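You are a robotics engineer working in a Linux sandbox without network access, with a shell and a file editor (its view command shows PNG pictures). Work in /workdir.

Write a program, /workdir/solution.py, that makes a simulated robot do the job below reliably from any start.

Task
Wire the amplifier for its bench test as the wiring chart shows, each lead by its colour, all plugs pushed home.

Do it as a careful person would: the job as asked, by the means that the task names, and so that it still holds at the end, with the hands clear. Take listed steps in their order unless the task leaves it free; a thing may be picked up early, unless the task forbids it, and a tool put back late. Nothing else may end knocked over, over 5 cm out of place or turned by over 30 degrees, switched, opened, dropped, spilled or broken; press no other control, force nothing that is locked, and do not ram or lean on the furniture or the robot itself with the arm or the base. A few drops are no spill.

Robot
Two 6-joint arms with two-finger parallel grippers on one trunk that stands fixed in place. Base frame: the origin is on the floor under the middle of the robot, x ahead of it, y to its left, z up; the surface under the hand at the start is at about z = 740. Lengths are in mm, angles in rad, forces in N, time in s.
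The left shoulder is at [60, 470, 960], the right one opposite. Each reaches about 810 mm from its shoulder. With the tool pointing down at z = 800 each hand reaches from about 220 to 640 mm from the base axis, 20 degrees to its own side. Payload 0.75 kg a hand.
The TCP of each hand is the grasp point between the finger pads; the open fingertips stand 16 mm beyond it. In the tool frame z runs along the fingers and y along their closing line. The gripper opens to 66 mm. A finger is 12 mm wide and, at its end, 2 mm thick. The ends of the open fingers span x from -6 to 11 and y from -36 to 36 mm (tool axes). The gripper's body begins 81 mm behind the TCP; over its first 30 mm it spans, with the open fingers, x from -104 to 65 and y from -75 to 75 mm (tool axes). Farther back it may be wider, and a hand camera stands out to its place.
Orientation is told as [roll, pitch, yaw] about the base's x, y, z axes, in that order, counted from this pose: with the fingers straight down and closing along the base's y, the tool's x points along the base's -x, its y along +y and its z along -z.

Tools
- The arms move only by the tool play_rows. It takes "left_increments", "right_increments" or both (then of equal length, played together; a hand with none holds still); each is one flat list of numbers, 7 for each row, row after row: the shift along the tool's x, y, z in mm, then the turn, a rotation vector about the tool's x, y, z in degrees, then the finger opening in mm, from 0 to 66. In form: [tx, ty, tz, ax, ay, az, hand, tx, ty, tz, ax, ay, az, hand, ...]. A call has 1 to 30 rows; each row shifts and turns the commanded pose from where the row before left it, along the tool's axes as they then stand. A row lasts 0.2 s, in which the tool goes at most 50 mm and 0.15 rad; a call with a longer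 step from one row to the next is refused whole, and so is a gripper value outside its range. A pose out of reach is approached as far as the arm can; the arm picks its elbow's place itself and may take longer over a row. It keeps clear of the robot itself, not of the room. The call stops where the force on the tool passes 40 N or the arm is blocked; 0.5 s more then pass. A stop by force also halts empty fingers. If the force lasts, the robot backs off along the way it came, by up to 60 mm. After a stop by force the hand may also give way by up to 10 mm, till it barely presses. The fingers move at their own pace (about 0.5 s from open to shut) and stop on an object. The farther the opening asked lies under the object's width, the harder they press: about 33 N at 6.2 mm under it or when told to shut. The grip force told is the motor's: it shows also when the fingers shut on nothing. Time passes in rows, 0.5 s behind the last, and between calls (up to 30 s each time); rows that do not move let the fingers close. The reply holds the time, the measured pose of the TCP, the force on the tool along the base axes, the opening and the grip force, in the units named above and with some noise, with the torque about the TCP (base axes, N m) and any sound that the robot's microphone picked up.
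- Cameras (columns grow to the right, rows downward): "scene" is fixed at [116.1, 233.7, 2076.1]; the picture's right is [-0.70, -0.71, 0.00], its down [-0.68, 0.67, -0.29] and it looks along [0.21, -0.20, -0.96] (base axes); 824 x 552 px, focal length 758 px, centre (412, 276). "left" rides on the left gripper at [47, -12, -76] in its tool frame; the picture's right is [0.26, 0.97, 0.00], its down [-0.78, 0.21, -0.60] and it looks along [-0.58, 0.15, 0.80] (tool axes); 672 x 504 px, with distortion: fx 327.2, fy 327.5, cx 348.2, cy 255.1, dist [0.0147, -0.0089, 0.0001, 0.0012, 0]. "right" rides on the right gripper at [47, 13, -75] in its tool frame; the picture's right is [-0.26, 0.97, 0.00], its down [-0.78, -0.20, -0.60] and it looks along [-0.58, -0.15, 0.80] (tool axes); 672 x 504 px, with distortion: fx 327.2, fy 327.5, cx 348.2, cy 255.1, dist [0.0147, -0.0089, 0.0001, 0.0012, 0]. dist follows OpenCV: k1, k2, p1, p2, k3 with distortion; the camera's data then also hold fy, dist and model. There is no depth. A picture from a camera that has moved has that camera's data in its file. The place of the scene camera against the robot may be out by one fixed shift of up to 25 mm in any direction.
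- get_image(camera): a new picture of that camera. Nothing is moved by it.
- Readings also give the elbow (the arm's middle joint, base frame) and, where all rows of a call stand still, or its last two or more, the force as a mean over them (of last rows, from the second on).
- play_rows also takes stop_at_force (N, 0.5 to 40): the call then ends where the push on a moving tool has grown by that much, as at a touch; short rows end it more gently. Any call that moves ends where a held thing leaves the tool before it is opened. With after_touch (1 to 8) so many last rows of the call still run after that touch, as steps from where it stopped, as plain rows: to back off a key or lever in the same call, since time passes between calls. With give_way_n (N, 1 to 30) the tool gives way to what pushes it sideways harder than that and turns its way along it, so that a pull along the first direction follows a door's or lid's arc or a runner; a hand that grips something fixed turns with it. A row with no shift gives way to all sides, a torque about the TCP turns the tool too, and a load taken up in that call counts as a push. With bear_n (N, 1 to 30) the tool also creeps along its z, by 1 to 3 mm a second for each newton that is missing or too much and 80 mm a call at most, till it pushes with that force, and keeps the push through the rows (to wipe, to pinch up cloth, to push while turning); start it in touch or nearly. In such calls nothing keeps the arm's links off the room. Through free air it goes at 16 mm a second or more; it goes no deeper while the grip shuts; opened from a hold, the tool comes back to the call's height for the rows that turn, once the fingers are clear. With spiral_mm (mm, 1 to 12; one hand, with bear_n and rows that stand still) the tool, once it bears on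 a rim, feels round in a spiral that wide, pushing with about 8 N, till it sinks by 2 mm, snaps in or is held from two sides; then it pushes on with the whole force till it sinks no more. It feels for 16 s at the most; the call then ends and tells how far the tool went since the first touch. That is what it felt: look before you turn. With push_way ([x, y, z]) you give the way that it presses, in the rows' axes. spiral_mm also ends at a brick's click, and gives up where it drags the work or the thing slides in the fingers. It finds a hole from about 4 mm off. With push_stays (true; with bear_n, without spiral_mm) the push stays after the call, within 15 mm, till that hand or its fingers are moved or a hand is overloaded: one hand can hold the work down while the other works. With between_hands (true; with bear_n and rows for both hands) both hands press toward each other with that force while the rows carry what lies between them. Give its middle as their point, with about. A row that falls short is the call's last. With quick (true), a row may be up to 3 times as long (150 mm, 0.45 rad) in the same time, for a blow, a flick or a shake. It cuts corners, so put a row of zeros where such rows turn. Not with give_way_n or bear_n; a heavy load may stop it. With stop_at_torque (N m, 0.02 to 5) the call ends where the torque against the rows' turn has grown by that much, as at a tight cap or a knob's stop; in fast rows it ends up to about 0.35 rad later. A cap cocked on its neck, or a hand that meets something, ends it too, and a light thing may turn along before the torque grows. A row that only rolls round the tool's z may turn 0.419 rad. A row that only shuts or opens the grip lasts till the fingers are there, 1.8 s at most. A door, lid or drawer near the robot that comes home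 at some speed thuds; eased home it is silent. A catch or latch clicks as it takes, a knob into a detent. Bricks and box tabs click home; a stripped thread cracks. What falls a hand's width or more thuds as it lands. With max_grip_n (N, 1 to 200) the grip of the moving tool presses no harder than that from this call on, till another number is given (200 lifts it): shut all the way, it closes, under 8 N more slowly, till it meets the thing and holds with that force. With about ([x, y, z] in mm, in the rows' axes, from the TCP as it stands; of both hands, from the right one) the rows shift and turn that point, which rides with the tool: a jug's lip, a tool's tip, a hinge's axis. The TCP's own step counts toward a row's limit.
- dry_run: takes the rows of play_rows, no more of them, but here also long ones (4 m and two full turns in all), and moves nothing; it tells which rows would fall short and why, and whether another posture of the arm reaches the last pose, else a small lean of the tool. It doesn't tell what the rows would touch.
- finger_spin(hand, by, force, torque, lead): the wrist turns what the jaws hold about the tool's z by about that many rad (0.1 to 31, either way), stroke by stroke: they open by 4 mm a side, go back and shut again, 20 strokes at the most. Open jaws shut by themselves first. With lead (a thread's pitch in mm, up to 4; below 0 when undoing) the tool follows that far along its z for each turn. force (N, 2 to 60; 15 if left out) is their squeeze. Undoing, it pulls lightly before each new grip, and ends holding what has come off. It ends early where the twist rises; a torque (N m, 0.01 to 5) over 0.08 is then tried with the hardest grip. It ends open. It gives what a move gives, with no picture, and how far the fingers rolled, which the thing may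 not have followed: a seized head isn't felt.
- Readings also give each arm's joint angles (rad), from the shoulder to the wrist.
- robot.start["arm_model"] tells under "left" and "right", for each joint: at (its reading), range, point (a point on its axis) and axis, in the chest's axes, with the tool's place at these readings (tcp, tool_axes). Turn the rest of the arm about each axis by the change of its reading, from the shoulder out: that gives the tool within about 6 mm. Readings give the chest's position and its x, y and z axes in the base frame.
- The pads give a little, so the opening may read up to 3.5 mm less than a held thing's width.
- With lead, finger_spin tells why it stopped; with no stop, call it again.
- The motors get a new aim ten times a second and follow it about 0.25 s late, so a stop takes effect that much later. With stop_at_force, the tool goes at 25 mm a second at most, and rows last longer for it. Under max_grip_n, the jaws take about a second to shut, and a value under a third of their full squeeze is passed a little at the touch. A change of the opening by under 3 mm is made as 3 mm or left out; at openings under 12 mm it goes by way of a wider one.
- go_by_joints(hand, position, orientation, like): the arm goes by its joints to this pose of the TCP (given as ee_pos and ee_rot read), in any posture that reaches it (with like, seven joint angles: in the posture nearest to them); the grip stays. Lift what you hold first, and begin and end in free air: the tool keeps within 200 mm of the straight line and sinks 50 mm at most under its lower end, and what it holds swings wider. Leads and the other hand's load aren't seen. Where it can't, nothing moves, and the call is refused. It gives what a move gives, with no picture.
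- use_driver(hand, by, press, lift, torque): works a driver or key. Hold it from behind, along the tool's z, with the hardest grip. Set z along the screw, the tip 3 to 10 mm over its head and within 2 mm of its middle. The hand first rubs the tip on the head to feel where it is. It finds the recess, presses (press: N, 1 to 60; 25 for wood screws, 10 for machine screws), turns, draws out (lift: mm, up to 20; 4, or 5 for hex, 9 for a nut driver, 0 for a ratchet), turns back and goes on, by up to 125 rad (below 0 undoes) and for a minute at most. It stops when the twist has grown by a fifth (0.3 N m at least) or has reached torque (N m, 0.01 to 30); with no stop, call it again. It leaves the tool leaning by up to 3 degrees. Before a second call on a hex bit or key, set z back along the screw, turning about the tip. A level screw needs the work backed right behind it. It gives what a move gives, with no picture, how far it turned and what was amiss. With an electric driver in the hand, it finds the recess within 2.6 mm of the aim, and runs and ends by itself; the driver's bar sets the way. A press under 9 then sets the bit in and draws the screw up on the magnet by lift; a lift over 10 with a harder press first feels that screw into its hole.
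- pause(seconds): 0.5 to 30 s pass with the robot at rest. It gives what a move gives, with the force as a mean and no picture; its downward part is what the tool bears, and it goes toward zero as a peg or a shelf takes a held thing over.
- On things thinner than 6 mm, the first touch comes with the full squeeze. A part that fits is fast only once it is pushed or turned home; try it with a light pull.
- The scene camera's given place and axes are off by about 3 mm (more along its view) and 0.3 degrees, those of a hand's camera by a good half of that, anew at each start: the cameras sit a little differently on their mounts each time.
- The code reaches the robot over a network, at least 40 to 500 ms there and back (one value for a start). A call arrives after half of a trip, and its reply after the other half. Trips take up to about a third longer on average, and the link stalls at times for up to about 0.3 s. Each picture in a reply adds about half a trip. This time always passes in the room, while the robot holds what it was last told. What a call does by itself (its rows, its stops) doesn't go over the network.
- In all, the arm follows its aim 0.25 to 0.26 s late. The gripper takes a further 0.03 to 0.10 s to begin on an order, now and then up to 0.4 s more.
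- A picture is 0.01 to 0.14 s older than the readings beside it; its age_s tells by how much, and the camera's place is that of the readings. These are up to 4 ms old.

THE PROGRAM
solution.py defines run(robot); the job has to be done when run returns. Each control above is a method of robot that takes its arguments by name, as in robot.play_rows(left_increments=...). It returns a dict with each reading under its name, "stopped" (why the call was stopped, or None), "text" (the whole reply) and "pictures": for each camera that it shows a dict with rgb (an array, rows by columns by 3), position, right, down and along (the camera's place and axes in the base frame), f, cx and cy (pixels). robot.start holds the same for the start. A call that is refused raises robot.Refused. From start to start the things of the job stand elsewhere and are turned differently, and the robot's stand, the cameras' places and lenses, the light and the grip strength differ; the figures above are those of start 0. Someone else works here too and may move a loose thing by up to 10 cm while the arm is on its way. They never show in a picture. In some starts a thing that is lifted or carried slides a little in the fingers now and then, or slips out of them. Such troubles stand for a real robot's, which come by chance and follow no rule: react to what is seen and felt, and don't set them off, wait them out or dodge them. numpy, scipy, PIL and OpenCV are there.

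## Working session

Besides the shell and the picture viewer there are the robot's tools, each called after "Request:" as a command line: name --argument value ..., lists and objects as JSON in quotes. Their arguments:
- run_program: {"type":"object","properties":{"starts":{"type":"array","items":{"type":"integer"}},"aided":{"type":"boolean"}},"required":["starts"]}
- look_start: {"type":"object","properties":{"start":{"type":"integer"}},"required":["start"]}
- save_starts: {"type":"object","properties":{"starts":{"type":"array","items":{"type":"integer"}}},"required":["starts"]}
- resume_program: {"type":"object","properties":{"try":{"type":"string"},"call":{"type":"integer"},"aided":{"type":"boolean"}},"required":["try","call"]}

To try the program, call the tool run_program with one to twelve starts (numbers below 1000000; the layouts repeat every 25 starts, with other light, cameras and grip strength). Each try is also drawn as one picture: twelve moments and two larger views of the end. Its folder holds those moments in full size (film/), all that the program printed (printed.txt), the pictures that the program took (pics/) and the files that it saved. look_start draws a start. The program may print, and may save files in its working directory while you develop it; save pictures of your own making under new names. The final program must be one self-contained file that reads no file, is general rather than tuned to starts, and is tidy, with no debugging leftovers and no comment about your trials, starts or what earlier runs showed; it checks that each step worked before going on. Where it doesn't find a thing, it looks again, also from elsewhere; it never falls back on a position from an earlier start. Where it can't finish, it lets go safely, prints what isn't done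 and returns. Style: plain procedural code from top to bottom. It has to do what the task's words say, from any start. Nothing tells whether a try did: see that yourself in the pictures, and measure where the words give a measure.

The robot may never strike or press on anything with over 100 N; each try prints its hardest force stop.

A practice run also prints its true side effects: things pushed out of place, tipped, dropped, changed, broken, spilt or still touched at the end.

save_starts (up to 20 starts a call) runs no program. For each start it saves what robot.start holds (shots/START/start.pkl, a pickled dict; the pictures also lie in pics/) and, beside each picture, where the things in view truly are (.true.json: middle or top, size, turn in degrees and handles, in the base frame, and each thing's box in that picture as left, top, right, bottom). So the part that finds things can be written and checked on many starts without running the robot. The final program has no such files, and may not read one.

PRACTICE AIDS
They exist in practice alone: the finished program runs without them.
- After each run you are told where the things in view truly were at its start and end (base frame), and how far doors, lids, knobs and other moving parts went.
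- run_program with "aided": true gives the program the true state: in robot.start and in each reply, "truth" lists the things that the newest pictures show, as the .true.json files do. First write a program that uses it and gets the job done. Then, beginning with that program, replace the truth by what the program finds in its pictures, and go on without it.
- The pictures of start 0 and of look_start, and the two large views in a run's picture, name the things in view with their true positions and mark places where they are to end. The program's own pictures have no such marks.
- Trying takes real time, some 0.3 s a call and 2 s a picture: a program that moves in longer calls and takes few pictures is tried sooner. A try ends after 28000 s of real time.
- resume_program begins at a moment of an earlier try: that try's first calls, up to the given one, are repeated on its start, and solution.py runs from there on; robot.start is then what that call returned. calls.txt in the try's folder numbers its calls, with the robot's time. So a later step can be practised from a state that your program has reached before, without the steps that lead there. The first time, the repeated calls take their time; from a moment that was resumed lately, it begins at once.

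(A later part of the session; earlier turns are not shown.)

View /workdir/v/scb0.png

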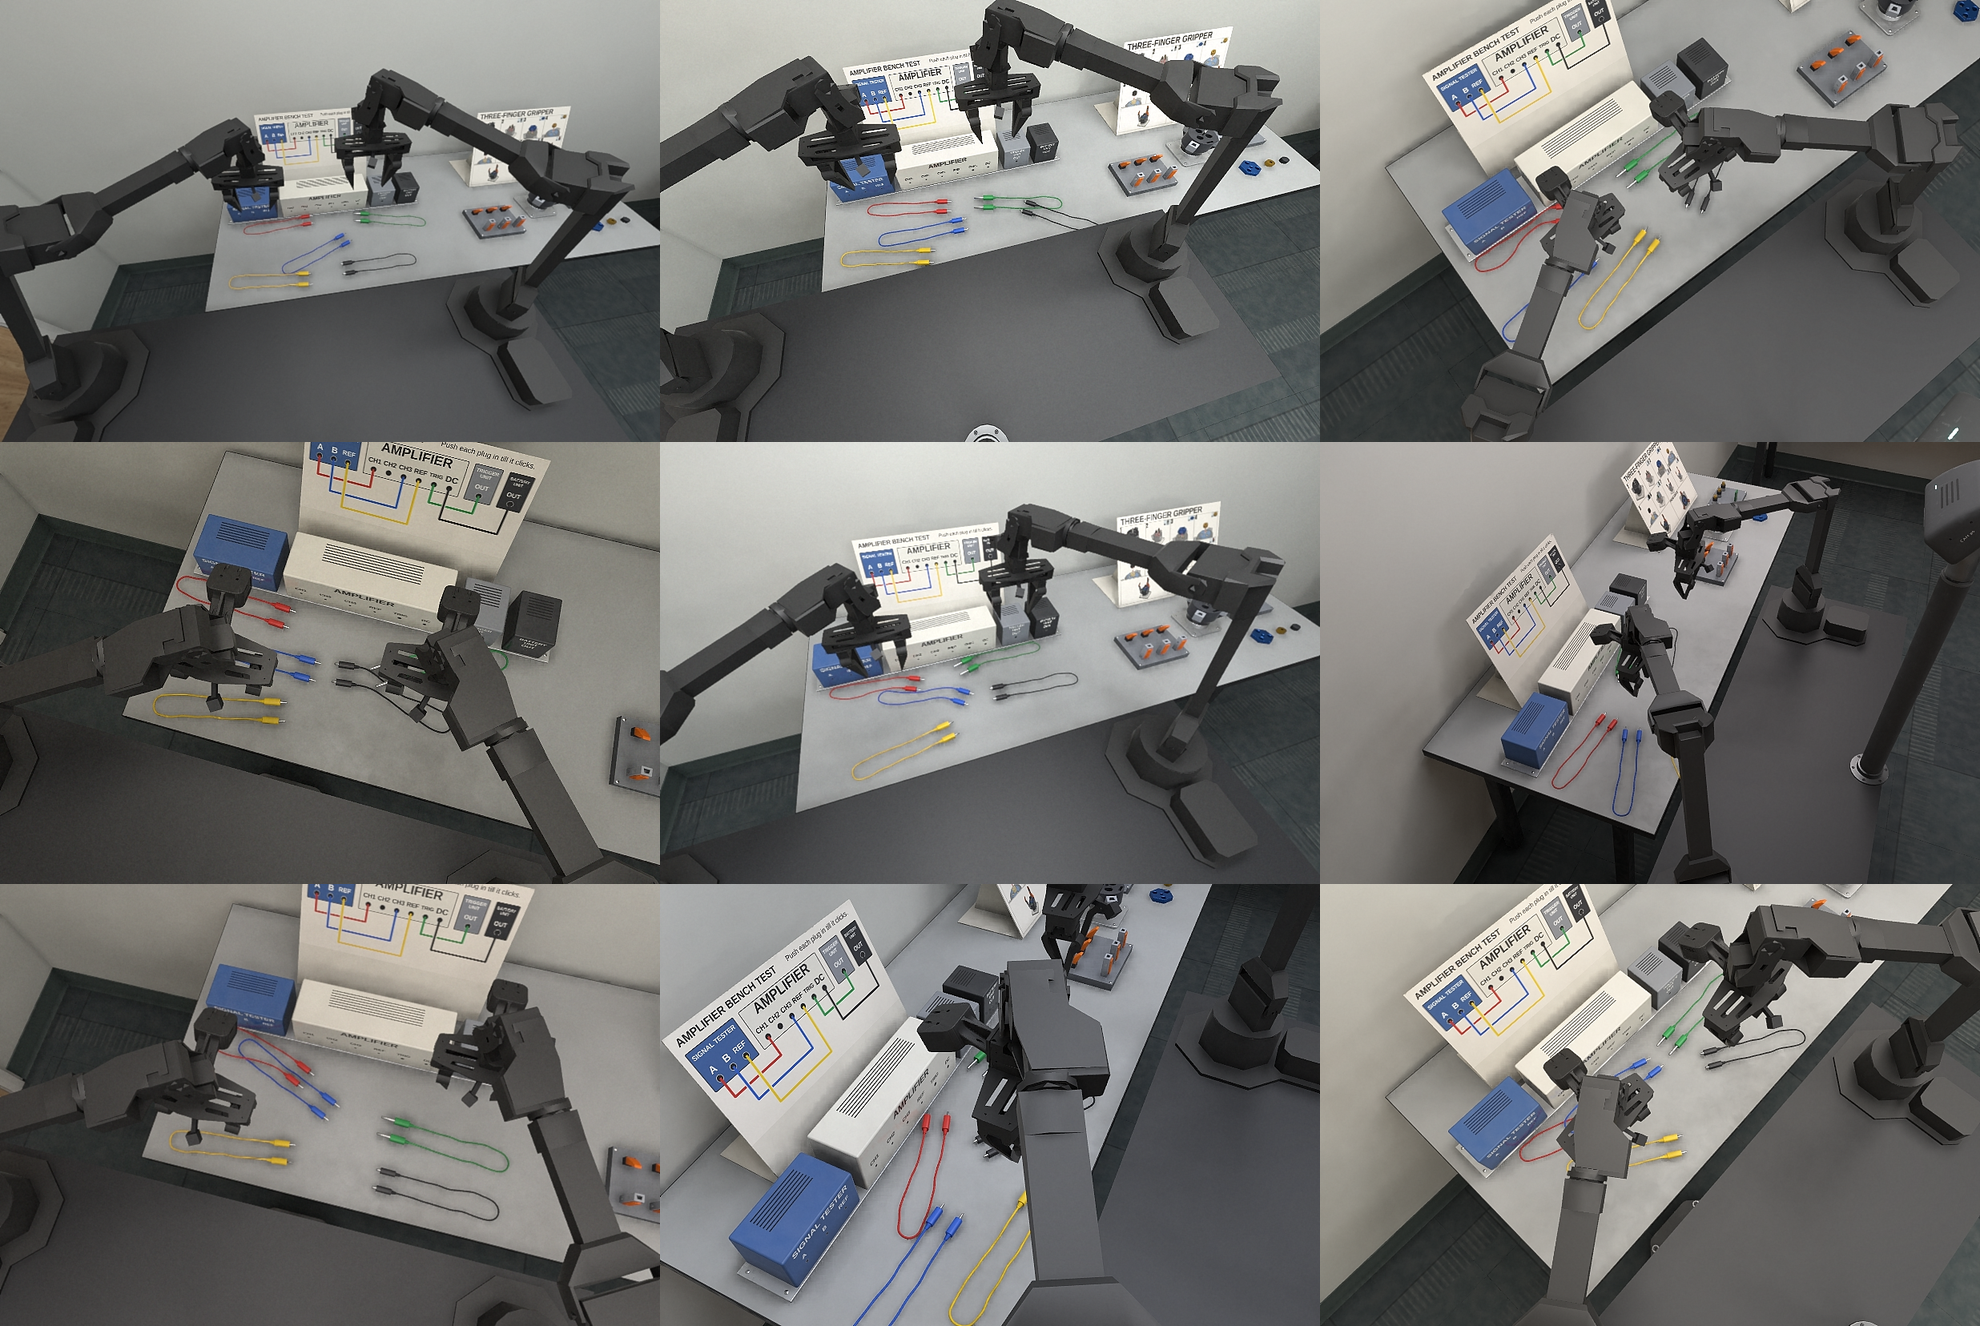

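View /workdir/v/scb1.png

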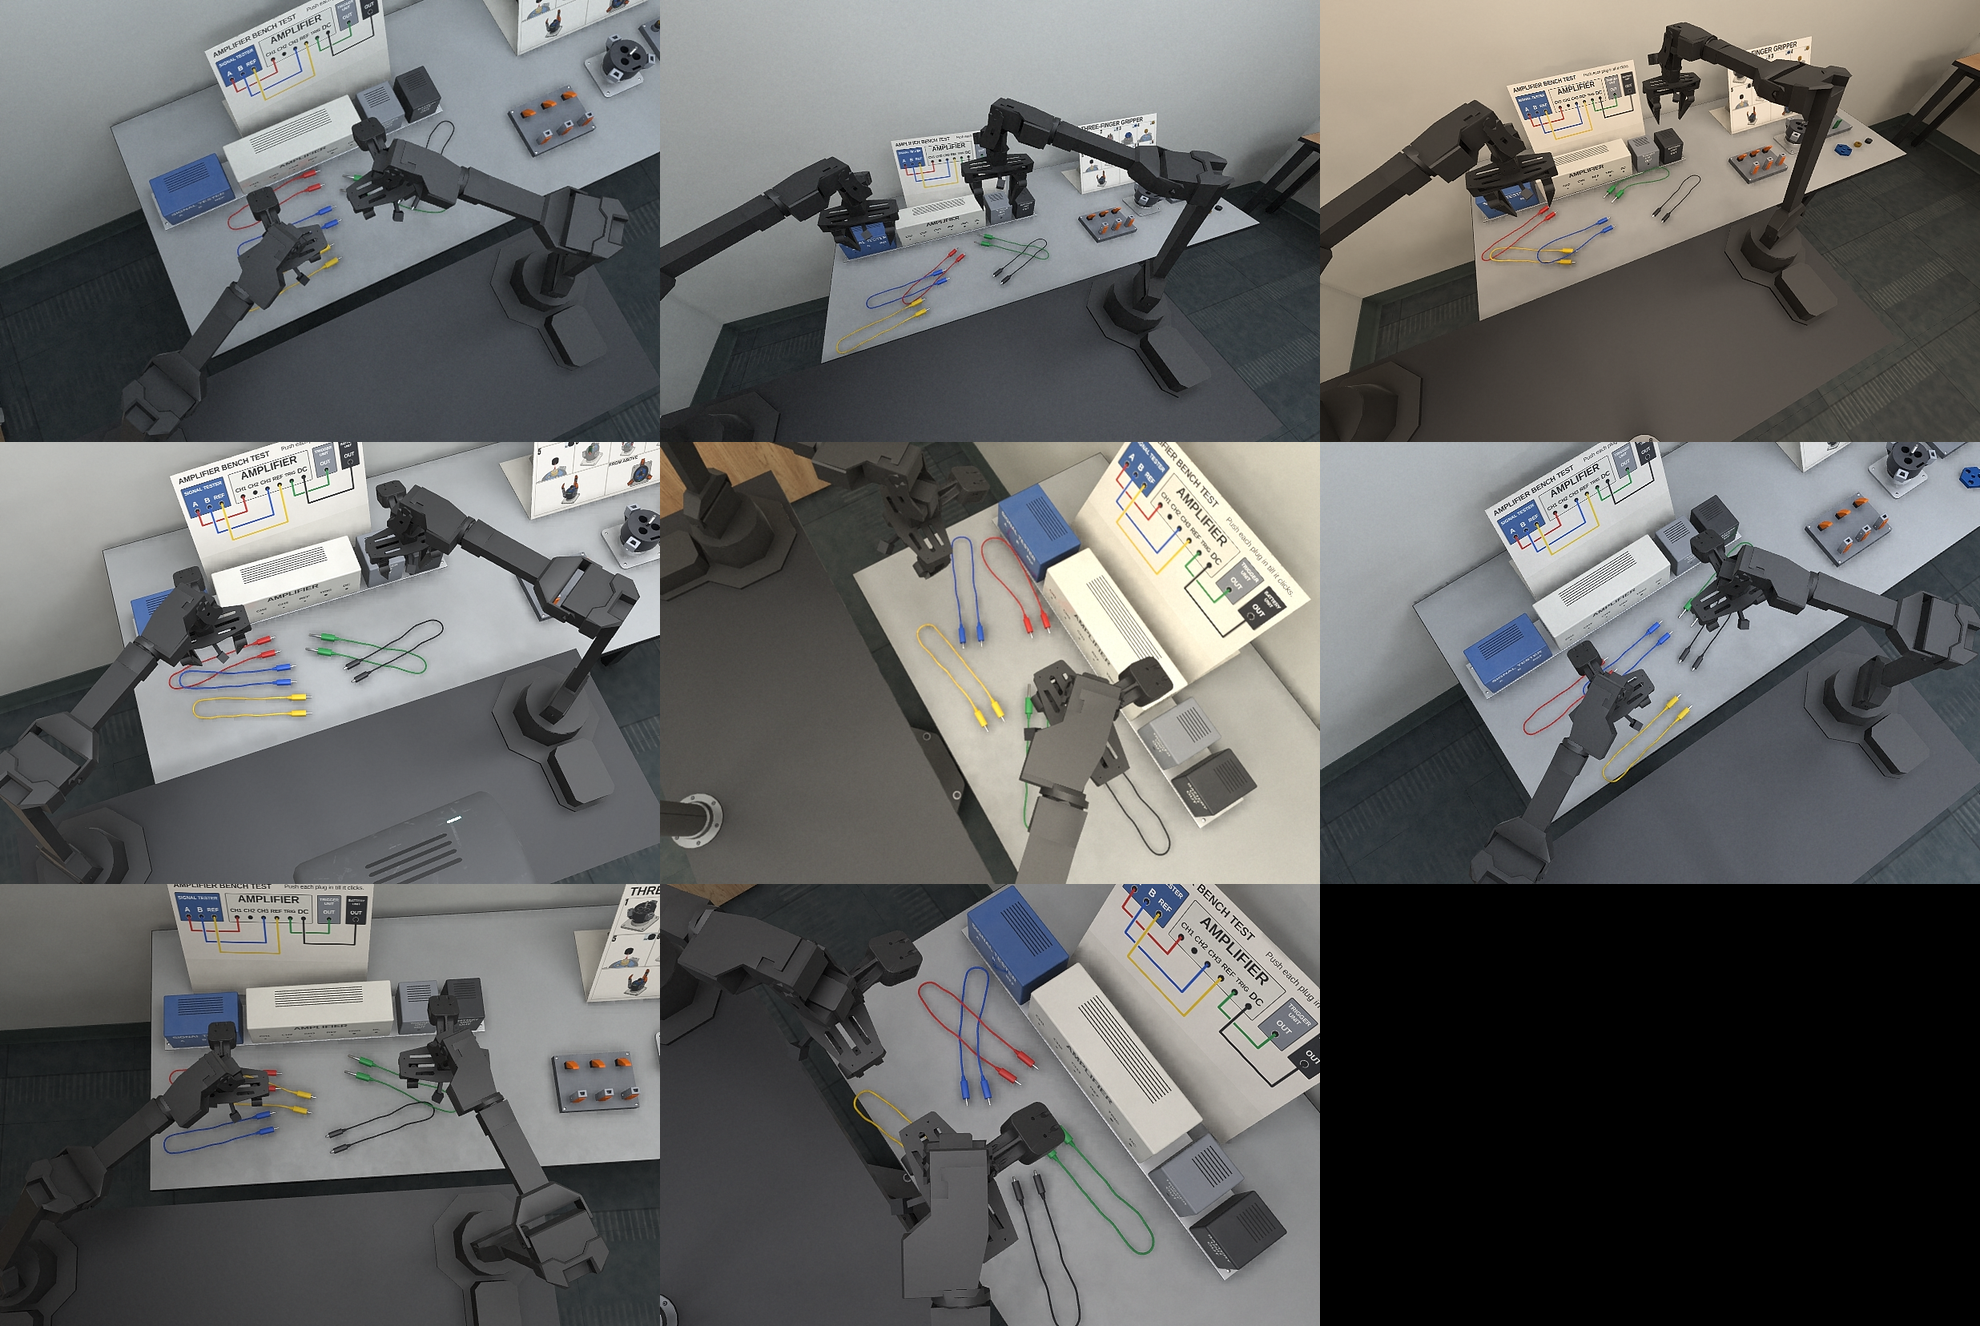

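```bash
cd /workdir; cat > stat.py <<'E'
import json,pickle,numpy as np
for s in range(25):
    th={}
    for c in ['scene','left','right']:
        for t in json.load(open(f'shots/{s}/pics/000_{c}.true.json'))['things']:
            th[(t['name'],tuple(t['centre']))]=t
    st=pickle.load(open(f'shots/{s}/start.pkl','rb'))
    print(s,' '.join(f"{k[0].split()[0][:3]}{tuple(int(x) for x in k[1])}".replace(' ','') for k in sorted(th) if 'plug' in k[0]), set(k[0] for k in th if 'plug' not in k[0] and 'lead' not in k[0]) or '')
    print('    ',st['left_ee_pos'],st['right_ee_pos'],st['chest position'],st['arm_model']['left']['point'][1],np.round(st['pictures']['scene']['position']),st['pictures']['scene']['f'],st['pictures']['scene']['rgb'].shape,st['pictures']['left']['f'],st['pictures']['left']['rgb'].shape)
E
mv stat.py st_.py; python3 st_.py
```

```text
0 bla(353,-192,746) bla(388,-208,746) blu(364,-44,746) blu(399,-59,746) gre(488,-206,747) gre(525,-213,747) red(473,17,746) red(504,-6,746) yel(271,23,746) yel(308,26,746) 
     [330.4, 126.6, 1000.5] [318.2, -156.8, 1093.2] [0.0, 0.1, 960.1] [60.0, 470.0, 0.0] [ 116.  234. 2076.] 758.3 (552, 824, 3) 327.2 (504, 672, 3)
1 bla(306,-198,746) bla(342,-210,746) blu(427,-4,746) blu(465,-5,746) gre(456,-218,747) gre(494,-216,747) red(483,-97,746) red(519,-109,746) yel(299,-60,746) yel(333,-42,746) {'wiring chart'}
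     [284.1, 58.4, 1060.7] [356.0, -220.0, 1045.7] [-0.1, -0.0, 960.0] [60.0, 470.0, 0.0] [ 237.  -12. 1777.] 489.2 (552, 824, 3) 327.2 (504, 672, 3)
2 bla(255,-152,746) bla(292,-146,746) blu(372,-52,746) blu(408,-65,746) gre(397,-168,747) gre(432,-153,747) red(439,38,746) red(477,37,746) yel(268,-64,746) yel(304,-74,746) {'wiring chart'}
     [276.0, 89.8, 1058.9] [320.5, -149.8, 1051.5] [-0.0, 0.0, 960.0] [60.0, 470.0, 0.0] [ 194.   55. 1775.] 515.4 (552, 824, 3) 327.2 (504, 672, 3)
3 bla(308,-154,746) bla(346,-158,746) blu(438,-61,746) blu(468,-37,746) gre(454,-173,747) gre(491,-165,747) red(493,68,746) red(527,85,746) yel(272,7,746) yel(306,1,746) 
     [340.5, 96.3, 1000.1] [319.9, -151.9, 1058.0] [-0.0, -0.3, 960.1] [60.0, 470.0, 0.0] [ 100.  179. 2092.] 742.9 (552, 824, 3) 327.2 (504, 672, 3)
4 bla(332,-310,746) bla(367,-324,746) blu(377,-58,746) blu(414,-65,746) gre(465,-283,747) gre(500,-269,747) red(482,-131,746) red(519,-140,746) yel(289,27,746) yel(324,19,746) 
     [348.6, 61.6, 999.4] [341.5, -242.3, 1105.4] [0.1, 0.1, 960.0] [60.0, 470.0, 0.0] [ 256.  -79. 1790.] 549.1 (552, 824, 3) 327.2 (504, 672, 3)
5 bla(368,-307,746) bla(406,-305,746) blu(479,-56,746) blu(517,-49,746) gre(473,-201,747) gre(505,-181,747) red(479,36,746) red(517,38,746) yel(287,70,746) yel(321,53,746) {'wiring chart'}
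     [286.2, 47.8, 1059.2] [364.6, -206.1, 1036.3] [0.1, -0.1, 959.8] [60.0, 470.0, 0.0] [  38. -465. 2046.] 758.3 (552, 824, 3) 327.2 (504, 672, 3)
6 bla(345,-339,746) bla(377,-318,746) blu(469,-156,746) blu(500,-179,746) gre(477,-306,747) gre(514,-300,747) red(471,1,746) red(508,12,746) yel(391,-235,746) yel(428,-230,746) 
     [348.5, 61.3, 999.1] [382.4, -310.0, 1040.0] [0.2, -0.0, 960.3] [60.0, 470.0, 0.0] [ 280.  143. 1729.] 628.0 (552, 824, 3) 327.2 (504, 672, 3)
7 bla(309,-242,746) bla(346,-248,746) blu(345,21,746) blu(383,20,746) gre(488,-302,747) gre(524,-313,747) red(451,-165,746) red(483,-186,746) yel(298,-101,746) yel(335,-92,746) {'wiring chart'}
     [349.5, 56.1, 999.2] [356.2, -219.3, 1028.3] [-0.1, -0.1, 959.9] [60.0, 470.0, 0.0] [-114.  -18. 1485.] 372.3 (552, 824, 3) 327.2 (504, 672, 3)
8 bla(279,-153,746) bla(317,-152,746) blu(397,-164,746) blu(432,-148,746) gre(490,-245,747) gre(527,-253,747) red(508,-35,746) red(546,-33,746) yel(261,0,746) yel(298,-5,746) 
     [342.0, 93.1, 1038.4] [310.5, -171.0, 1110.7] [0.1, -0.1, 960.0] [60.0, 470.0, 0.0] [-115.  -15. 1483.] 310.9 (552, 824, 3) 327.2 (504, 672, 3)
9 bla(316,-267,746) bla(346,-289,746) blu(307,-49,746) blu(345,-50,746) gre(369,-144,747) gre(406,-153,747) red(389,-11,746) red(427,-19,746) yel(231,68,746) yel(268,59,746) 
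     [271.2, 103.5, 1070.0] [316.9, -159.5, 1083.8] [-0.0, 0.0, 960.1] [60.0, 470.0, 0.0] [-128.  -21. 1470.] 345.5 (552, 824, 3) 327.2 (504, 672, 3)
10 bla(339,-244,746) bla(371,-225,746) blu(379,52,746) blu(417,58,746) gre(482,-158,747) gre(520,-156,747) red(503,39,746) red(534,18,746) yel(332,-89,746) yel(368,-79,746) 
     [349.9, 54.4, 999.1] [311.1, -169.2, 1085.4] [-0.2, 0.0, 960.0] [60.0, 470.0, 0.0] [  43.  172. 2063.] 758.3 (552, 824, 3) 327.2 (504, 672, 3)
11 bla(401,-113,746) bla(438,-109,746) blu(391,-29,746) blu(429,-30,746) gre(430,-206,747) gre(462,-185,747) red(488,55,746) red(526,52,746) yel(289,6,746) yel(326,13,746) 
     [287.6, 40.2, 1074.3] [339.3, -244.8, 1044.4] [-0.1, -0.1, 960.1] [60.0, 470.0, 0.0] [ 149. -161. 1772.] 656.7 (552, 824, 3) 327.2 (504, 672, 3)
12 bla(371,-230,746) bla(409,-232,746) blu(391,-114,746) blu(421,-137,746) gre(495,-173,747) gre(531,-162,747) red(477,5,746) red(511,-11,746) yel(294,-63,746) yel(331,-57,746) {'wiring chart'}
     [351.9, 39.6, 998.9] [403.8, -264.2, 1027.9] [-0.1, 0.1, 960.0] [60.0, 470.0, 0.0] [-117.  -28. 1485.] 398.6 (552, 824, 3) 327.2 (504, 672, 3)
13 bla(354,-166,746) bla(390,-156,746) blu(364,47,746) blu(400,58,746) gre(474,-156,747) gre(508,-140,747) red(444,39,746) red(482,34,746) yel(319,-78,746) yel(350,-56,746) 
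     [345.0, 78.9, 1000.3] [342.7, -240.0, 1050.8] [0.0, 0.1, 960.1] [60.0, 470.0, 0.0] [ -25.  985. 2037.] 758.3 (552, 824, 3) 327.2 (504, 672, 3)
14 bla(275,-211,746) bla(313,-211,746) blu(402,-41,746) blu(437,-56,746) gre(386,-206,747) gre(424,-208,747) red(460,31,746) red(494,15,746) yel(281,12,746) yel(319,16,746) {'wiring chart'}
     [277.2, 86.2, 1063.1] [414.0, -280.7, 1057.9] [0.1, 0.0, 960.1] [60.0, 470.0, 0.0] [ 145. -124. 1762.] 611.2 (552, 824, 3) 327.2 (504, 672, 3)
15 bla(393,-115,746) bla(425,-135,746) blu(390,50,746) blu(428,47,746) gre(487,-305,747) gre(524,-313,747) red(504,-135,746) red(539,-121,746) yel(268,-48,746) yel(306,-53,746) 
     [282.6, 67.0, 1080.4] [340.0, -244.1, 1104.8] [-0.0, -0.1, 959.9] [60.0, 470.0, 0.0] [ 151.  430. 1563.] 690.2 (552, 824, 3) 327.2 (504, 672, 3)
16 bla(356,-281,746) bla(389,-300,746) blu(450,-173,746) blu(491,-165,746) gre(457,-262,747) gre(494,-260,747) red(448,-41,746) red(486,-51,746) yel(283,-54,746) yel(315,-76,746) 
     [350.1, 54.5, 1029.3] [299.4, -189.8, 1117.5] [-0.0, -0.1, 960.0] [60.0, 470.0, 0.0] [ 170.  162. 1728.] 565.8 (552, 824, 3) 327.2 (504, 672, 3)
17 bla(361,-330,746) bla(391,-306,746) blu(397,-115,746) blu(435,-116,746) gre(448,-198,747) gre(479,-220,747) red(500,-116,746) red(538,-119,746) yel(309,-75,746) yel(347,-72,746) 
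     [288.3, 33.4, 1069.7] [306.2, -178.9, 1116.5] [0.0, 0.1, 960.1] [60.0, 470.0, 0.0] [  85.   33. 2107.] 712.4 (552, 824, 3) 327.2 (504, 672, 3)
18 bla(301,-214,746) bla(335,-198,746) blu(363,-10,746) blu(401,-3,747) gre(474,-187,747) gre(506,-208,747) red(439,-91,746) red(470,-69,746) yel(275,71,746) yel(313,79,746) 
     [332.0, 123.9, 1037.8] [307.4, -176.3, 1104.4] [-0.0, -0.1, 960.2] [60.0, 470.0, 0.0] [-114.  -31. 1490.] 313.4 (552, 824, 3) 327.2 (504, 672, 3)
19 bla(324,-304,746) bla(357,-285,746) blu(359,-111,746) blu(397,-106,746) gre(477,-187,747) gre(509,-166,747) red(488,50,746) red(523,65,746) yel(295,42,746) yel(330,27,746) {'wiring chart'}
     [286.5, 44.7, 1038.0] [468.9, -367.9, 1025.5] [0.0, 0.0, 959.9] [60.0, 470.0, 0.0] [-129.  -34. 1474.] 327.9 (552, 824, 3) 327.2 (504, 672, 3)
20 bla(293,-153,746) bla(329,-145,747) blu(336,17,746) blu(372,7,746) gre(383,-84,747) gre(416,-103,747) red(416,31,746) red(452,31,746) yel(255,7,746) yel(291,-5,746) {'wiring chart'}
     [328.4, 133.4, 1022.4] [385.0, -258.7, 1025.2] [0.0, -0.0, 959.8] [60.0, 470.0, 0.0] [-156.   59. 2044.] 758.3 (552, 824, 3) 327.2 (504, 672, 3)
21 bla(446,-222,746) bla(484,-220,746) blu(357,99,746) blu(392,84,746) gre(405,-88,747) gre(437,-108,747) red(488,50,746) red(525,41,746) yel(304,-74,746) yel(342,-75,746) 
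     [322.7, 146.7, 1029.7] [359.5, -214.0, 1063.6] [0.0, 0.1, 959.9] [60.0, 470.0, 0.0] [ 200. -278. 1754.] 647.8 (552, 824, 3) 327.2 (504, 672, 3)
22 bla(339,-256,746) bla(374,-242,746) blu(437,-226,746) blu(475,-221,746) gre(435,-330,747) gre(471,-319,747) red(435,-59,747) red(473,-56,746) yel(256,-156,746) yel(293,-150,746) 
     [290.5, 1.9, 1040.4] [318.2, -271.4, 1108.5] [-0.2, -0.0, 960.1] [60.0, 470.0, 0.0] [  85.   59. 2091.] 716.3 (552, 824, 3) 327.2 (504, 672, 3)
23 bla(289,-188,746) bla(326,-180,746) blu(342,-24,746) blu(379,-17,746) gre(460,-244,747) gre(497,-254,747) red(442,-32,746) red(480,-36,746) yel(385,-103,746) yel(421,-115,746) {'wiring chart'}
     [353.6, 16.2, 999.2] [354.7, -362.3, 1059.7] [-0.0, -0.1, 960.1] [60.0, 470.0, 0.0] [  69. -137. 2118.] 758.3 (552, 824, 3) 327.2 (504, 672, 3)
24 bla(359,-144,746) bla(395,-156,746) blu(384,51,746) blu(415,30,747) gre(441,-105,747) gre(479,-101,747) red(462,29,746) red(506,36,746) yel(273,-83,746) yel(310,-72,746) 
     [267.6, 112.7, 1070.8] [263.6, -122.0, 1096.6] [-0.2, -0.0, 960.0] [60.0, 470.0, 0.0] [ 264. -185. 1779.] 758.3 (552, 824, 3) 327.2 (504, 672, 3)
```

Request:
look_start --start 7

```text
clock: 0.0
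left_ee_pos: [349.5, 56.1, 999.2]
left_ee_rot: [0.012, 0.009, -0.001]
left_contact_force: [0.7, -1.3, -0.7]
left_ft_torque: [0.01, -0.01, 0.01]
left_finger_gap: 66.0
left_grip_force: 0.1
left_joint angles: [0.96, 0.555, 0.0, 0.963, 0.0, 1.639, 0.958]
left_elbow: [180.0, 299.1, 1184.0]
right_ee_pos: [356.2, -219.3, 1028.3]
right_ee_rot: [-0.007, 0.009, 0.002]
right_contact_force: [0.8, 0.6, -0.2]
right_ft_torque: [0.03, 0.0, -0.03]
right_finger_gap: 66.0
right_grip_force: 0.1
right_joint angles: [0.702, 0.108, 0.0, 1.543, 0.002, 1.503, 0.7]
right_elbow: [130.0, -411.0, 1252.0]
chest position: [-0.1, -0.1, 959.9]
chest axes: [[1.0, 0.0, 0.0], [0.0, 1.0, 0.0], [0.0, 0.0, 1.0]]
head pan, tilt: [-0.192, 0.848]
pictures: runs/003_start7/pics/000_scene.png, runs/003_start7/pics/000_right.png, runs/003_start7/pics/000_left.png
```

View /workdir/runs/003_start7/pics/000_scene.png

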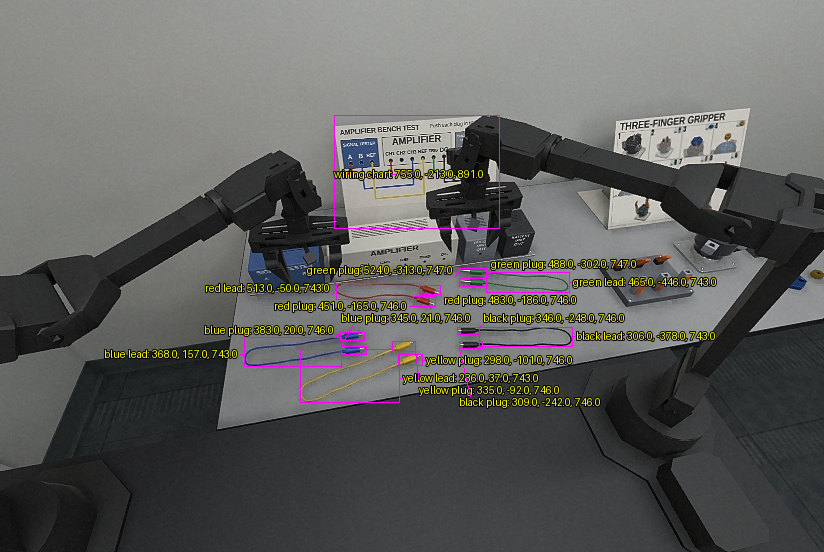

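```bash
cd /workdir; python3 -c "
import json
for s in [1,7,12,20]:
  for c in ['scene','left','right']:
    for t in json.load(open(f'shots/{s}/pics/000_{c}.true.json'))['things']:
        if 'chart' in t['name']: print(s,c,t)
from PIL import Image
im=Image.new('RGB',(672*2,504*2))
for i,(s,c) in enumerate([(7,'left'),(7,'right'),(12,'left'),(12,'right')]):
    im.paste(Image.open(f'shots/{s}/pics/000_{c}.png'),(672*(i%2),504*(i//2)))
im.save('v/a.png')
"
```

```text
1 scene {'name': 'wiring chart', 'centre': [760.0, -176.0, 891.0], 'size': [420.0, 163.0, 302.0], 'yaw': -87.0, 'tilt': 0, 'foot_top_z': [740.0, 1042.0], 'box': [190, 0, 432, 203]}
1 left {'name': 'wiring chart', 'centre': [760.0, -176.0, 891.0], 'size': [420.0, 163.0, 302.0], 'yaw': -87.0, 'tilt': 0, 'foot_top_z': [740.0, 1042.0], 'box': [-2, 325, 259, 520]}
1 right {'name': 'wiring chart', 'centre': [760.0, -176.0, 891.0], 'size': [420.0, 163.0, 302.0], 'yaw': -87.0, 'tilt': 0, 'foot_top_z': [740.0, 1042.0], 'box': [291, 317, 652, 520]}
7 scene {'name': 'wiring chart', 'centre': [755.0, -213.0, 891.0], 'size': [420.0, 163.0, 302.0], 'yaw': -93.0, 'tilt': 0, 'foot_top_z': [740.0, 1042.0], 'box': [334, 115, 499, 228]}
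7 left {'name': 'wiring chart', 'centre': [755.0, -213.0, 891.0], 'size': [420.0, 163.0, 302.0], 'yaw': -93.0, 'tilt': 0, 'foot_top_z': [740.0, 1042.0], 'box': [-2, 350, 227, 520]}
7 right {'name': 'wiring chart', 'centre': [755.0, -213.0, 891.0], 'size': [420.0, 163.0, 302.0], 'yaw': -93.0, 'tilt': 0, 'foot_top_z': [740.0, 1042.0], 'box': [282, 311, 665, 520]}
12 scene {'name': 'wiring chart', 'centre': [750.0, -140.0, 891.0], 'size': [420.0, 163.0, 302.0], 'yaw': -93.0, 'tilt': 0, 'foot_top_z': [740.0, 1042.0], 'box': [239, 100, 430, 255]}
12 left {'name': 'wiring chart', 'centre': [750.0, -140.0, 891.0], 'size': [420.0, 163.0, 302.0], 'yaw': -93.0, 'tilt': 0, 'foot_top_z': [740.0, 1042.0], 'box': [32, 336, 338, 520]}
12 right {'name': 'wiring chart', 'centre': [750.0, -140.0, 891.0], 'size': [420.0, 163.0, 302.0], 'yaw': -93.0, 'tilt': 0, 'foot_top_z': [740.0, 1042.0], 'box': [333, 276, 702, 520]}
20 scene {'name': 'wiring chart', 'centre': [701.0, -90.0, 891.0], 'size': [420.0, 163.0, 302.0], 'yaw': -87.0, 'tilt': 0, 'foot_top_z': [740.0, 1042.0], 'box': [212, 0, 464, 191]}
20 left {'name': 'wiring chart', 'centre': [701.0, -90.0, 891.0], 'size': [420.0, 163.0, 302.0], 'yaw': -87.0, 'tilt': 0, 'foot_top_z': [740.0, 1042.0], 'box': [-2, 286, 290, 520]}
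20 right {'name': 'wiring chart', 'centre': [701.0, -90.0, 891.0], 'size': [420.0, 163.0, 302.0], 'yaw': -87.0, 'tilt': 0, 'foot_top_z': [740.0, 1042.0], 'box': [370, 259, 702, 520]}
```

View /workdir/v/a.png

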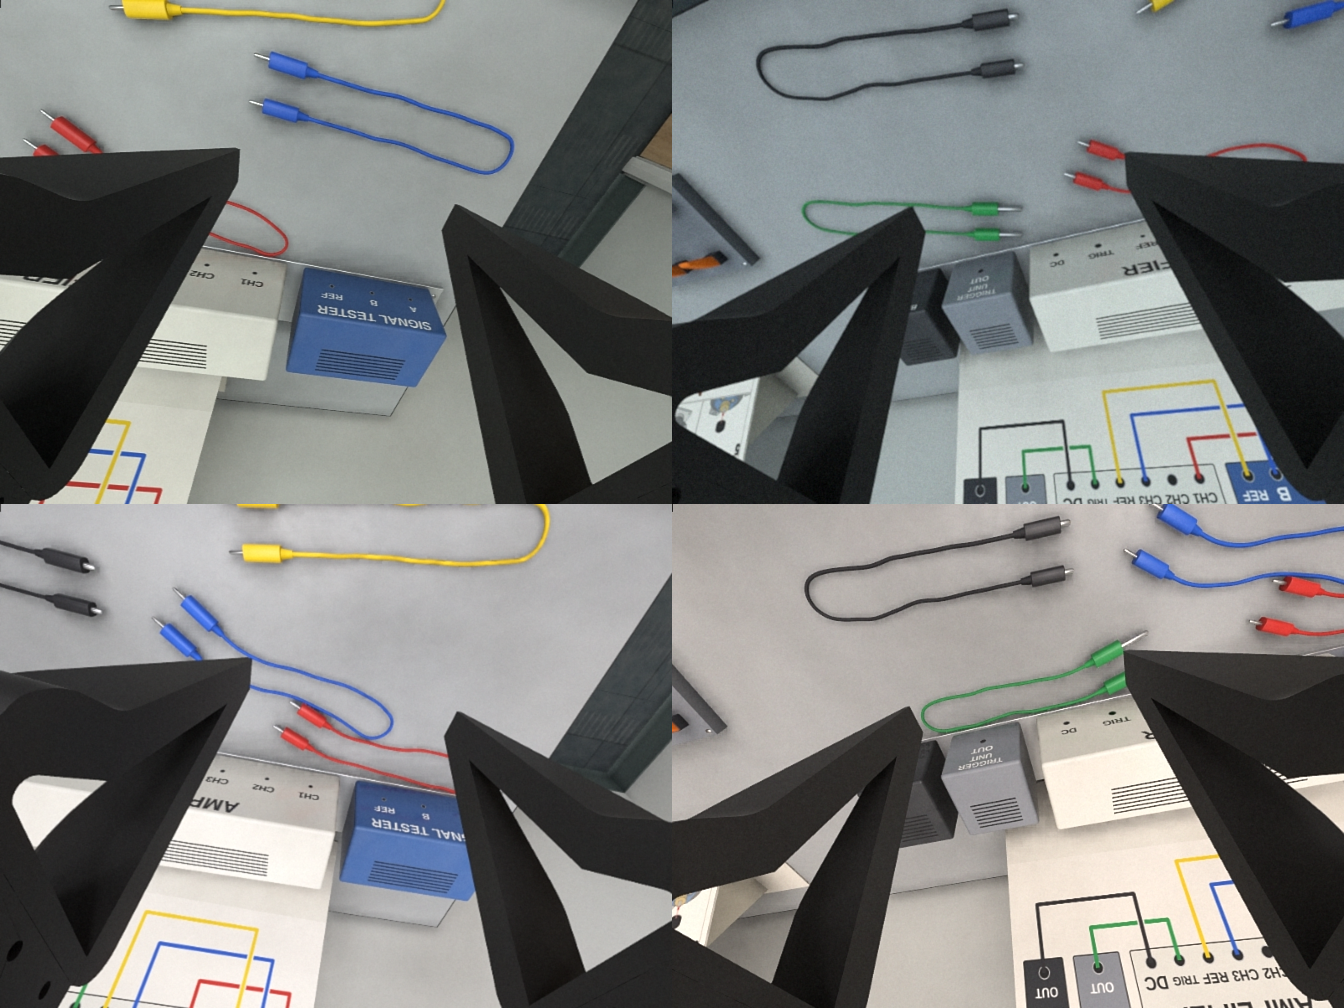

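```bash
cd /workdir; mkdir -p dev; cat > dev/base.py <<'E'
import numpy as np, pickle, time, cv2
from scipy.spatial.transform import Rotation as Rot
R0=np.diag([-1.,1,-1])
def rpy(r): return Rot.from_euler('xyz',r).as_matrix()@R0
def deg(r,p,y): return rpy(np.radians([r,p,y]))
def torpy(R): return np.degrees(Rot.from_matrix(R@R0).as_euler('xyz'))
S={}
LOG=[]
def init(robot):
    S['robot']=robot; S['last']=robot.start
    for h in ('left','right'):
        S[h]=dict(p=np.array(robot.start[h+'_ee_pos']),R=rpy(robot.start[h+'_ee_rot']),g=robot.start[h+'_finger_gap'])
def meas(h): return np.array(S['last'][h+'_ee_pos']),rpy(S['last'][h+'_ee_rot'])
def rows_to(h,p,R,g,step=30,astep=7,n=None):
    c=S[h]; rv=Rot.from_matrix(c['R'].T@R).as_rotvec()
    n=n or max(1,int(np.ceil(max(np.linalg.norm(p-c['p'])/step,np.degrees(np.linalg.norm(rv))/astep))))
    rows=[];Rc=c['R'];d=(p-c['p'])/n
    for i in range(n):
        rows.append(list(Rc.T@d)+list(np.degrees(rv/n))+[g]); Rc=Rc@Rot.from_rotvec(rv/n).as_matrix()
    return rows
def show(h,tag=''):
    r=S['last'];p,R=meas(h);c=S[h]
    print(f"{tag} {h} t={r['clock']:.1f} pos={p} err={np.round(p-c['p'],1)} rot={np.round(torpy(R),1)} rerr={np.round(np.degrees(Rot.from_matrix(R@c['R'].T).as_rotvec()),1)} F={r[h+'_contact_force']} gap={r[h+'_finger_gap']} gf={r[h+'_grip_force']} stop={r['stopped']} pics={list(r.get('pictures') or [])}")
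def move(h,p=None,R=None,g=None,step=30,astep=7,n=None,hold=0,tag='',**kw):
    c=S[h];p=c['p'] if p is None else np.array(p,float);R=c['R'] if R is None else R;g=c['g'] if g is None else g
    rows=rows_to(h,p,R,g,step,astep,n)+[[0]*6+[g]]*hold
    for i in range(0,len(rows),30):
        S['last']=S['robot'].play_rows(**{h+'_increments':[float(x) for r in rows[i:i+30] for x in r]},**kw)
    c.update(p=p,R=R,g=g); show(h,tag); return S['last']
def snap(cam,tag=''):
    r=S['robot'].get_image(camera=cam); S['last']={**S['last'],**r}
    LOG.append(dict(tag=tag,cam=cam,r=r)); return r
def save(): pickle.dump(LOG,open('log.pkl','wb'))
E
cat > dev/e1.py <<'E'
def run(robot):
    init(robot)
    t=time.time()
    r=move('left',[400,200,900],deg(0,-20,0)); print(time.time()-t); print(r.keys()); print(r['text'])
    t=time.time()
    r=snap('left'); print(time.time()-t); print(r.keys()); print(r['text']); print(r.get('truth'))
    move('right',[400,-300,900],deg(0,-20,0)); snap('right')
    for i in range(3): move('left',tag='zero')
    for ax in range(3):
        for sg in (1,-1):
            for i in range(6):
                d=np.zeros(3);d[ax]=sg*2
                move('left',S['left']['p']+d,tag=f'ax{ax} {sg}')
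    for p,o in [([420,170,830],(0,-30,0)),([420,90,830],(0,-30,-15)),([410,20,830],(0,-30,-20)),([470,150,800],(0,-30,0))]:
        move('left',p,deg(*o),hold=2); snap('left')
    move('left',[350,280,950],deg(0,0,0))
    for p,o in [([420,-380,830],(0,-30,0)),([420,-280,830],(0,-30,0)),([420,-180,830],(0,-30,0)),([420,-80,830],(0,-30,10)),([470,-300,800],(0,-30,0))]:
        move('right',p,deg(*o),hold=2); snap('right')
    move('right',g=13,hold=3); snap('right')
    move('right',g=0,hold=3); snap('right')
    move('right',[350,-400,950],deg(0,0,0))
    snap('scene')
    print(robot.dry_run(left_increments=[-200,-300,0,0,0,0,66]))
    save()
E
cat dev/base.py dev/e1.py > solution.py
```

```text
(no output)
```

Request:
run_program --starts '[0]' --aided true

```text
start 0: the program ran to its end; ended at 66 s after 69 calls; force stops 0; side effects: none; picture: runs/004_start0/film.png
truly, at the start (base frame, mm): red lead middle [524.0, 132.0, 744.0]; red plug middle [504.0, -6.0, 746.0], turned 135.0 degrees; red plug middle [473.0, 17.0, 746.0], turned 134.0 degrees; blue lead middle [435.0, 74.0, 743.0]; blue plug middle [399.0, -59.0, 746.0], turned 147.0 degrees; blue plug middle [364.0, -44.0, 746.0], turned -13.0 degrees; yellow lead middle [278.0, 161.0, 743.0]; yellow plug middle [308.0, 26.0, 746.0], turned 15.0 degrees; yellow plug middle [271.0, 23.0, 746.0], turned 15.0 degrees; green lead middle [479.0, -351.0, 743.0]; green plug middle [525.0, -213.0, 747.0], turned -4.0 degrees; green plug middle [488.0, -206.0, 747.0], turned 163.0 degrees; black lead middle [313.0, -322.0, 743.0]; black plug middle [388.0, -208.0, 746.0], turned -15.0 degrees; black plug middle [353.0, -192.0, 746.0], turned 144.0 degrees
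truly, at the end (base frame, mm): red lead middle [524.0, 132.0, 744.0]; red plug middle [504.0, -6.0, 746.0], turned 135.0 degrees; red plug middle [473.0, 17.0, 746.0], turned 134.0 degrees; blue lead middle [435.0, 74.0, 743.0]; blue plug middle [399.0, -59.0, 746.0], turned 147.0 degrees; blue plug middle [364.0, -44.0, 746.0], turned -13.0 degrees; yellow lead middle [278.0, 161.0, 743.0]; yellow plug middle [308.0, 26.0, 746.0], turned 15.0 degrees; yellow plug middle [271.0, 23.0, 746.0], turned 15.0 degrees; green lead middle [479.0, -351.0, 743.0]; green plug middle [525.0, -213.0, 747.0], turned -4.0 degrees; green plug middle [488.0, -206.0, 747.0], turned 163.0 degrees; black lead middle [313.0, -322.0, 743.0]; black plug middle [388.0, -208.0, 746.0], turned -15.0 degrees; black plug middle [353.0, -192.0, 746.0], turned 144.0 degrees; finger link middle [369.0, -635.0, 778.0], turned 90.0 degrees
 reaches the last pose from here)', 'truth': [{'name': 'red lead', 'centre': [524.0, 132.0, 744.0], 'corners': [[519.0, 15.0, 746.0], [545.0, 219.0, 746.0], [510.0, 223.0, 742.0], [489.0, 38.0, 746.0]], 'top_z': 748.0}, {'name': 'red plug', 'centre': [504.0, -6.0, 746.0], 'size': [13.0, 13.0, 56.0], 'yaw': 135.0, 'tilt': 90, 'foot_top_z': [740.0, 753.0]}, {'name': 'red plug', 'centre': [473.0, 17.0, 746.0], 'size': [13.0, 13.0, 56.0], 'yaw': 134.0, 'tilt': 90, 'foot_top_z': [740.0, 753.0]}, {'name': 'blue lead', 'centre': [435.0, 74.0, 743.0], 'corners': [[409.0, -35.0, 746.0], [488.0, 157.0, 742.0], [461.0, 170.0, 742.0], [374.0, -20.0, 746.0]], 'top_z': 747.0}, {'name': 'blue plug', 'centre': [399.0, -59.0, 746.0], 'size': [13.0, 13.0, 56.0], 'yaw': 147.0, 'tilt': 90, 'foot_top_z': [740.0, 753.0]}, {'name': 'blue plug', 'centre': [364.0, -44.0, 746.0], 'size':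 [13.0, 13.0, 56.0], 'yaw': -13.0, 'tilt': 90, 'foot_top_z': [740.0, 753.0]}, {'name': 'yellow lead', 'centre': [278.0, 161.0, 743.0], 'corners': [[268.0, 49.0, 746.0], [306.0, 52.0, 746.0], [282.0, 260.0, 742.0], [254.0, 256.0, 742.0]], 'top_z': 747.0}, {'name': 'yellow plug', 'centre': [308.0, 26.0, 746.0], 'size': [13.0, 13.0, 56.0], 'yaw': 15.0, 'tilt': 90, 'foot_top_z': [740.0, 753.0]}, {'name': 'yellow plug', 'centre': [271.0, 23.0, 746.0], 'size': [13.0, 13.0, 56.0], 'yaw': 15.0, 'tilt': 90, 'foot_top_z': [740.0, 753.0]}, {'name': 'green lead', 'centre': [479.0, -351.0, 743.0], 'corners': [[472.0, -448.0, 742.0], [519.0, -246.0, 747.0], [482.0, -239.0, 747.0], [445.0, -444.0, 742.0]], 'top_z': 747.0}, {'name': 'green plug', 'centre': [525.0, -213.0, 747.0], 'size': [15.0, 15.0, 72.0], 'yaw': -4.0, 'tilt': 90, 'foot_top_z': [740.0, 755.0]}, {'name': 'green plug', 'centre': [488.0, -206.0, 747.0], 'size': [15.0, 15.0, 72.0], 'yaw': 163.0, 'tilt': 90, 'foot_top_z': [740.0, 755.0]}, {'name': 'black lead', 'centre': [313.0, -322.0, 743.0], 'corners': [[282.0, -413.0, 742.0], [378.0, -229.0, 746.0], [343.0, -213.0, 746.0], [257.0, -403.0, 742.0]], 'top_z': 747.0}, {'name': 'black plug', 'centre': [388.0, -208.0, 746.0], 'size': [13.0, 13.0, 52.0], 'yaw': -15.0, 'tilt': 90, 'foot_top_z': [740.0, 753.0]}, {'name': 'black plug', 'centre': [353.0, -192.0, 746.0], 'size': [13.0, 13.0, 52.0], 'yaw': 144.0, 'tilt': 90, 'foot_top_z': [740.0, 753.0]}, {'name': 'finger link', 'centre': [369.0, -635.0, 778.0], 'size': [20.0, 19.0, 66.0], 'yaw': 90.0, 'tilt': 0, 'foot_top_z': [745.0, 811.0]}], 'pictures': {}}
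```

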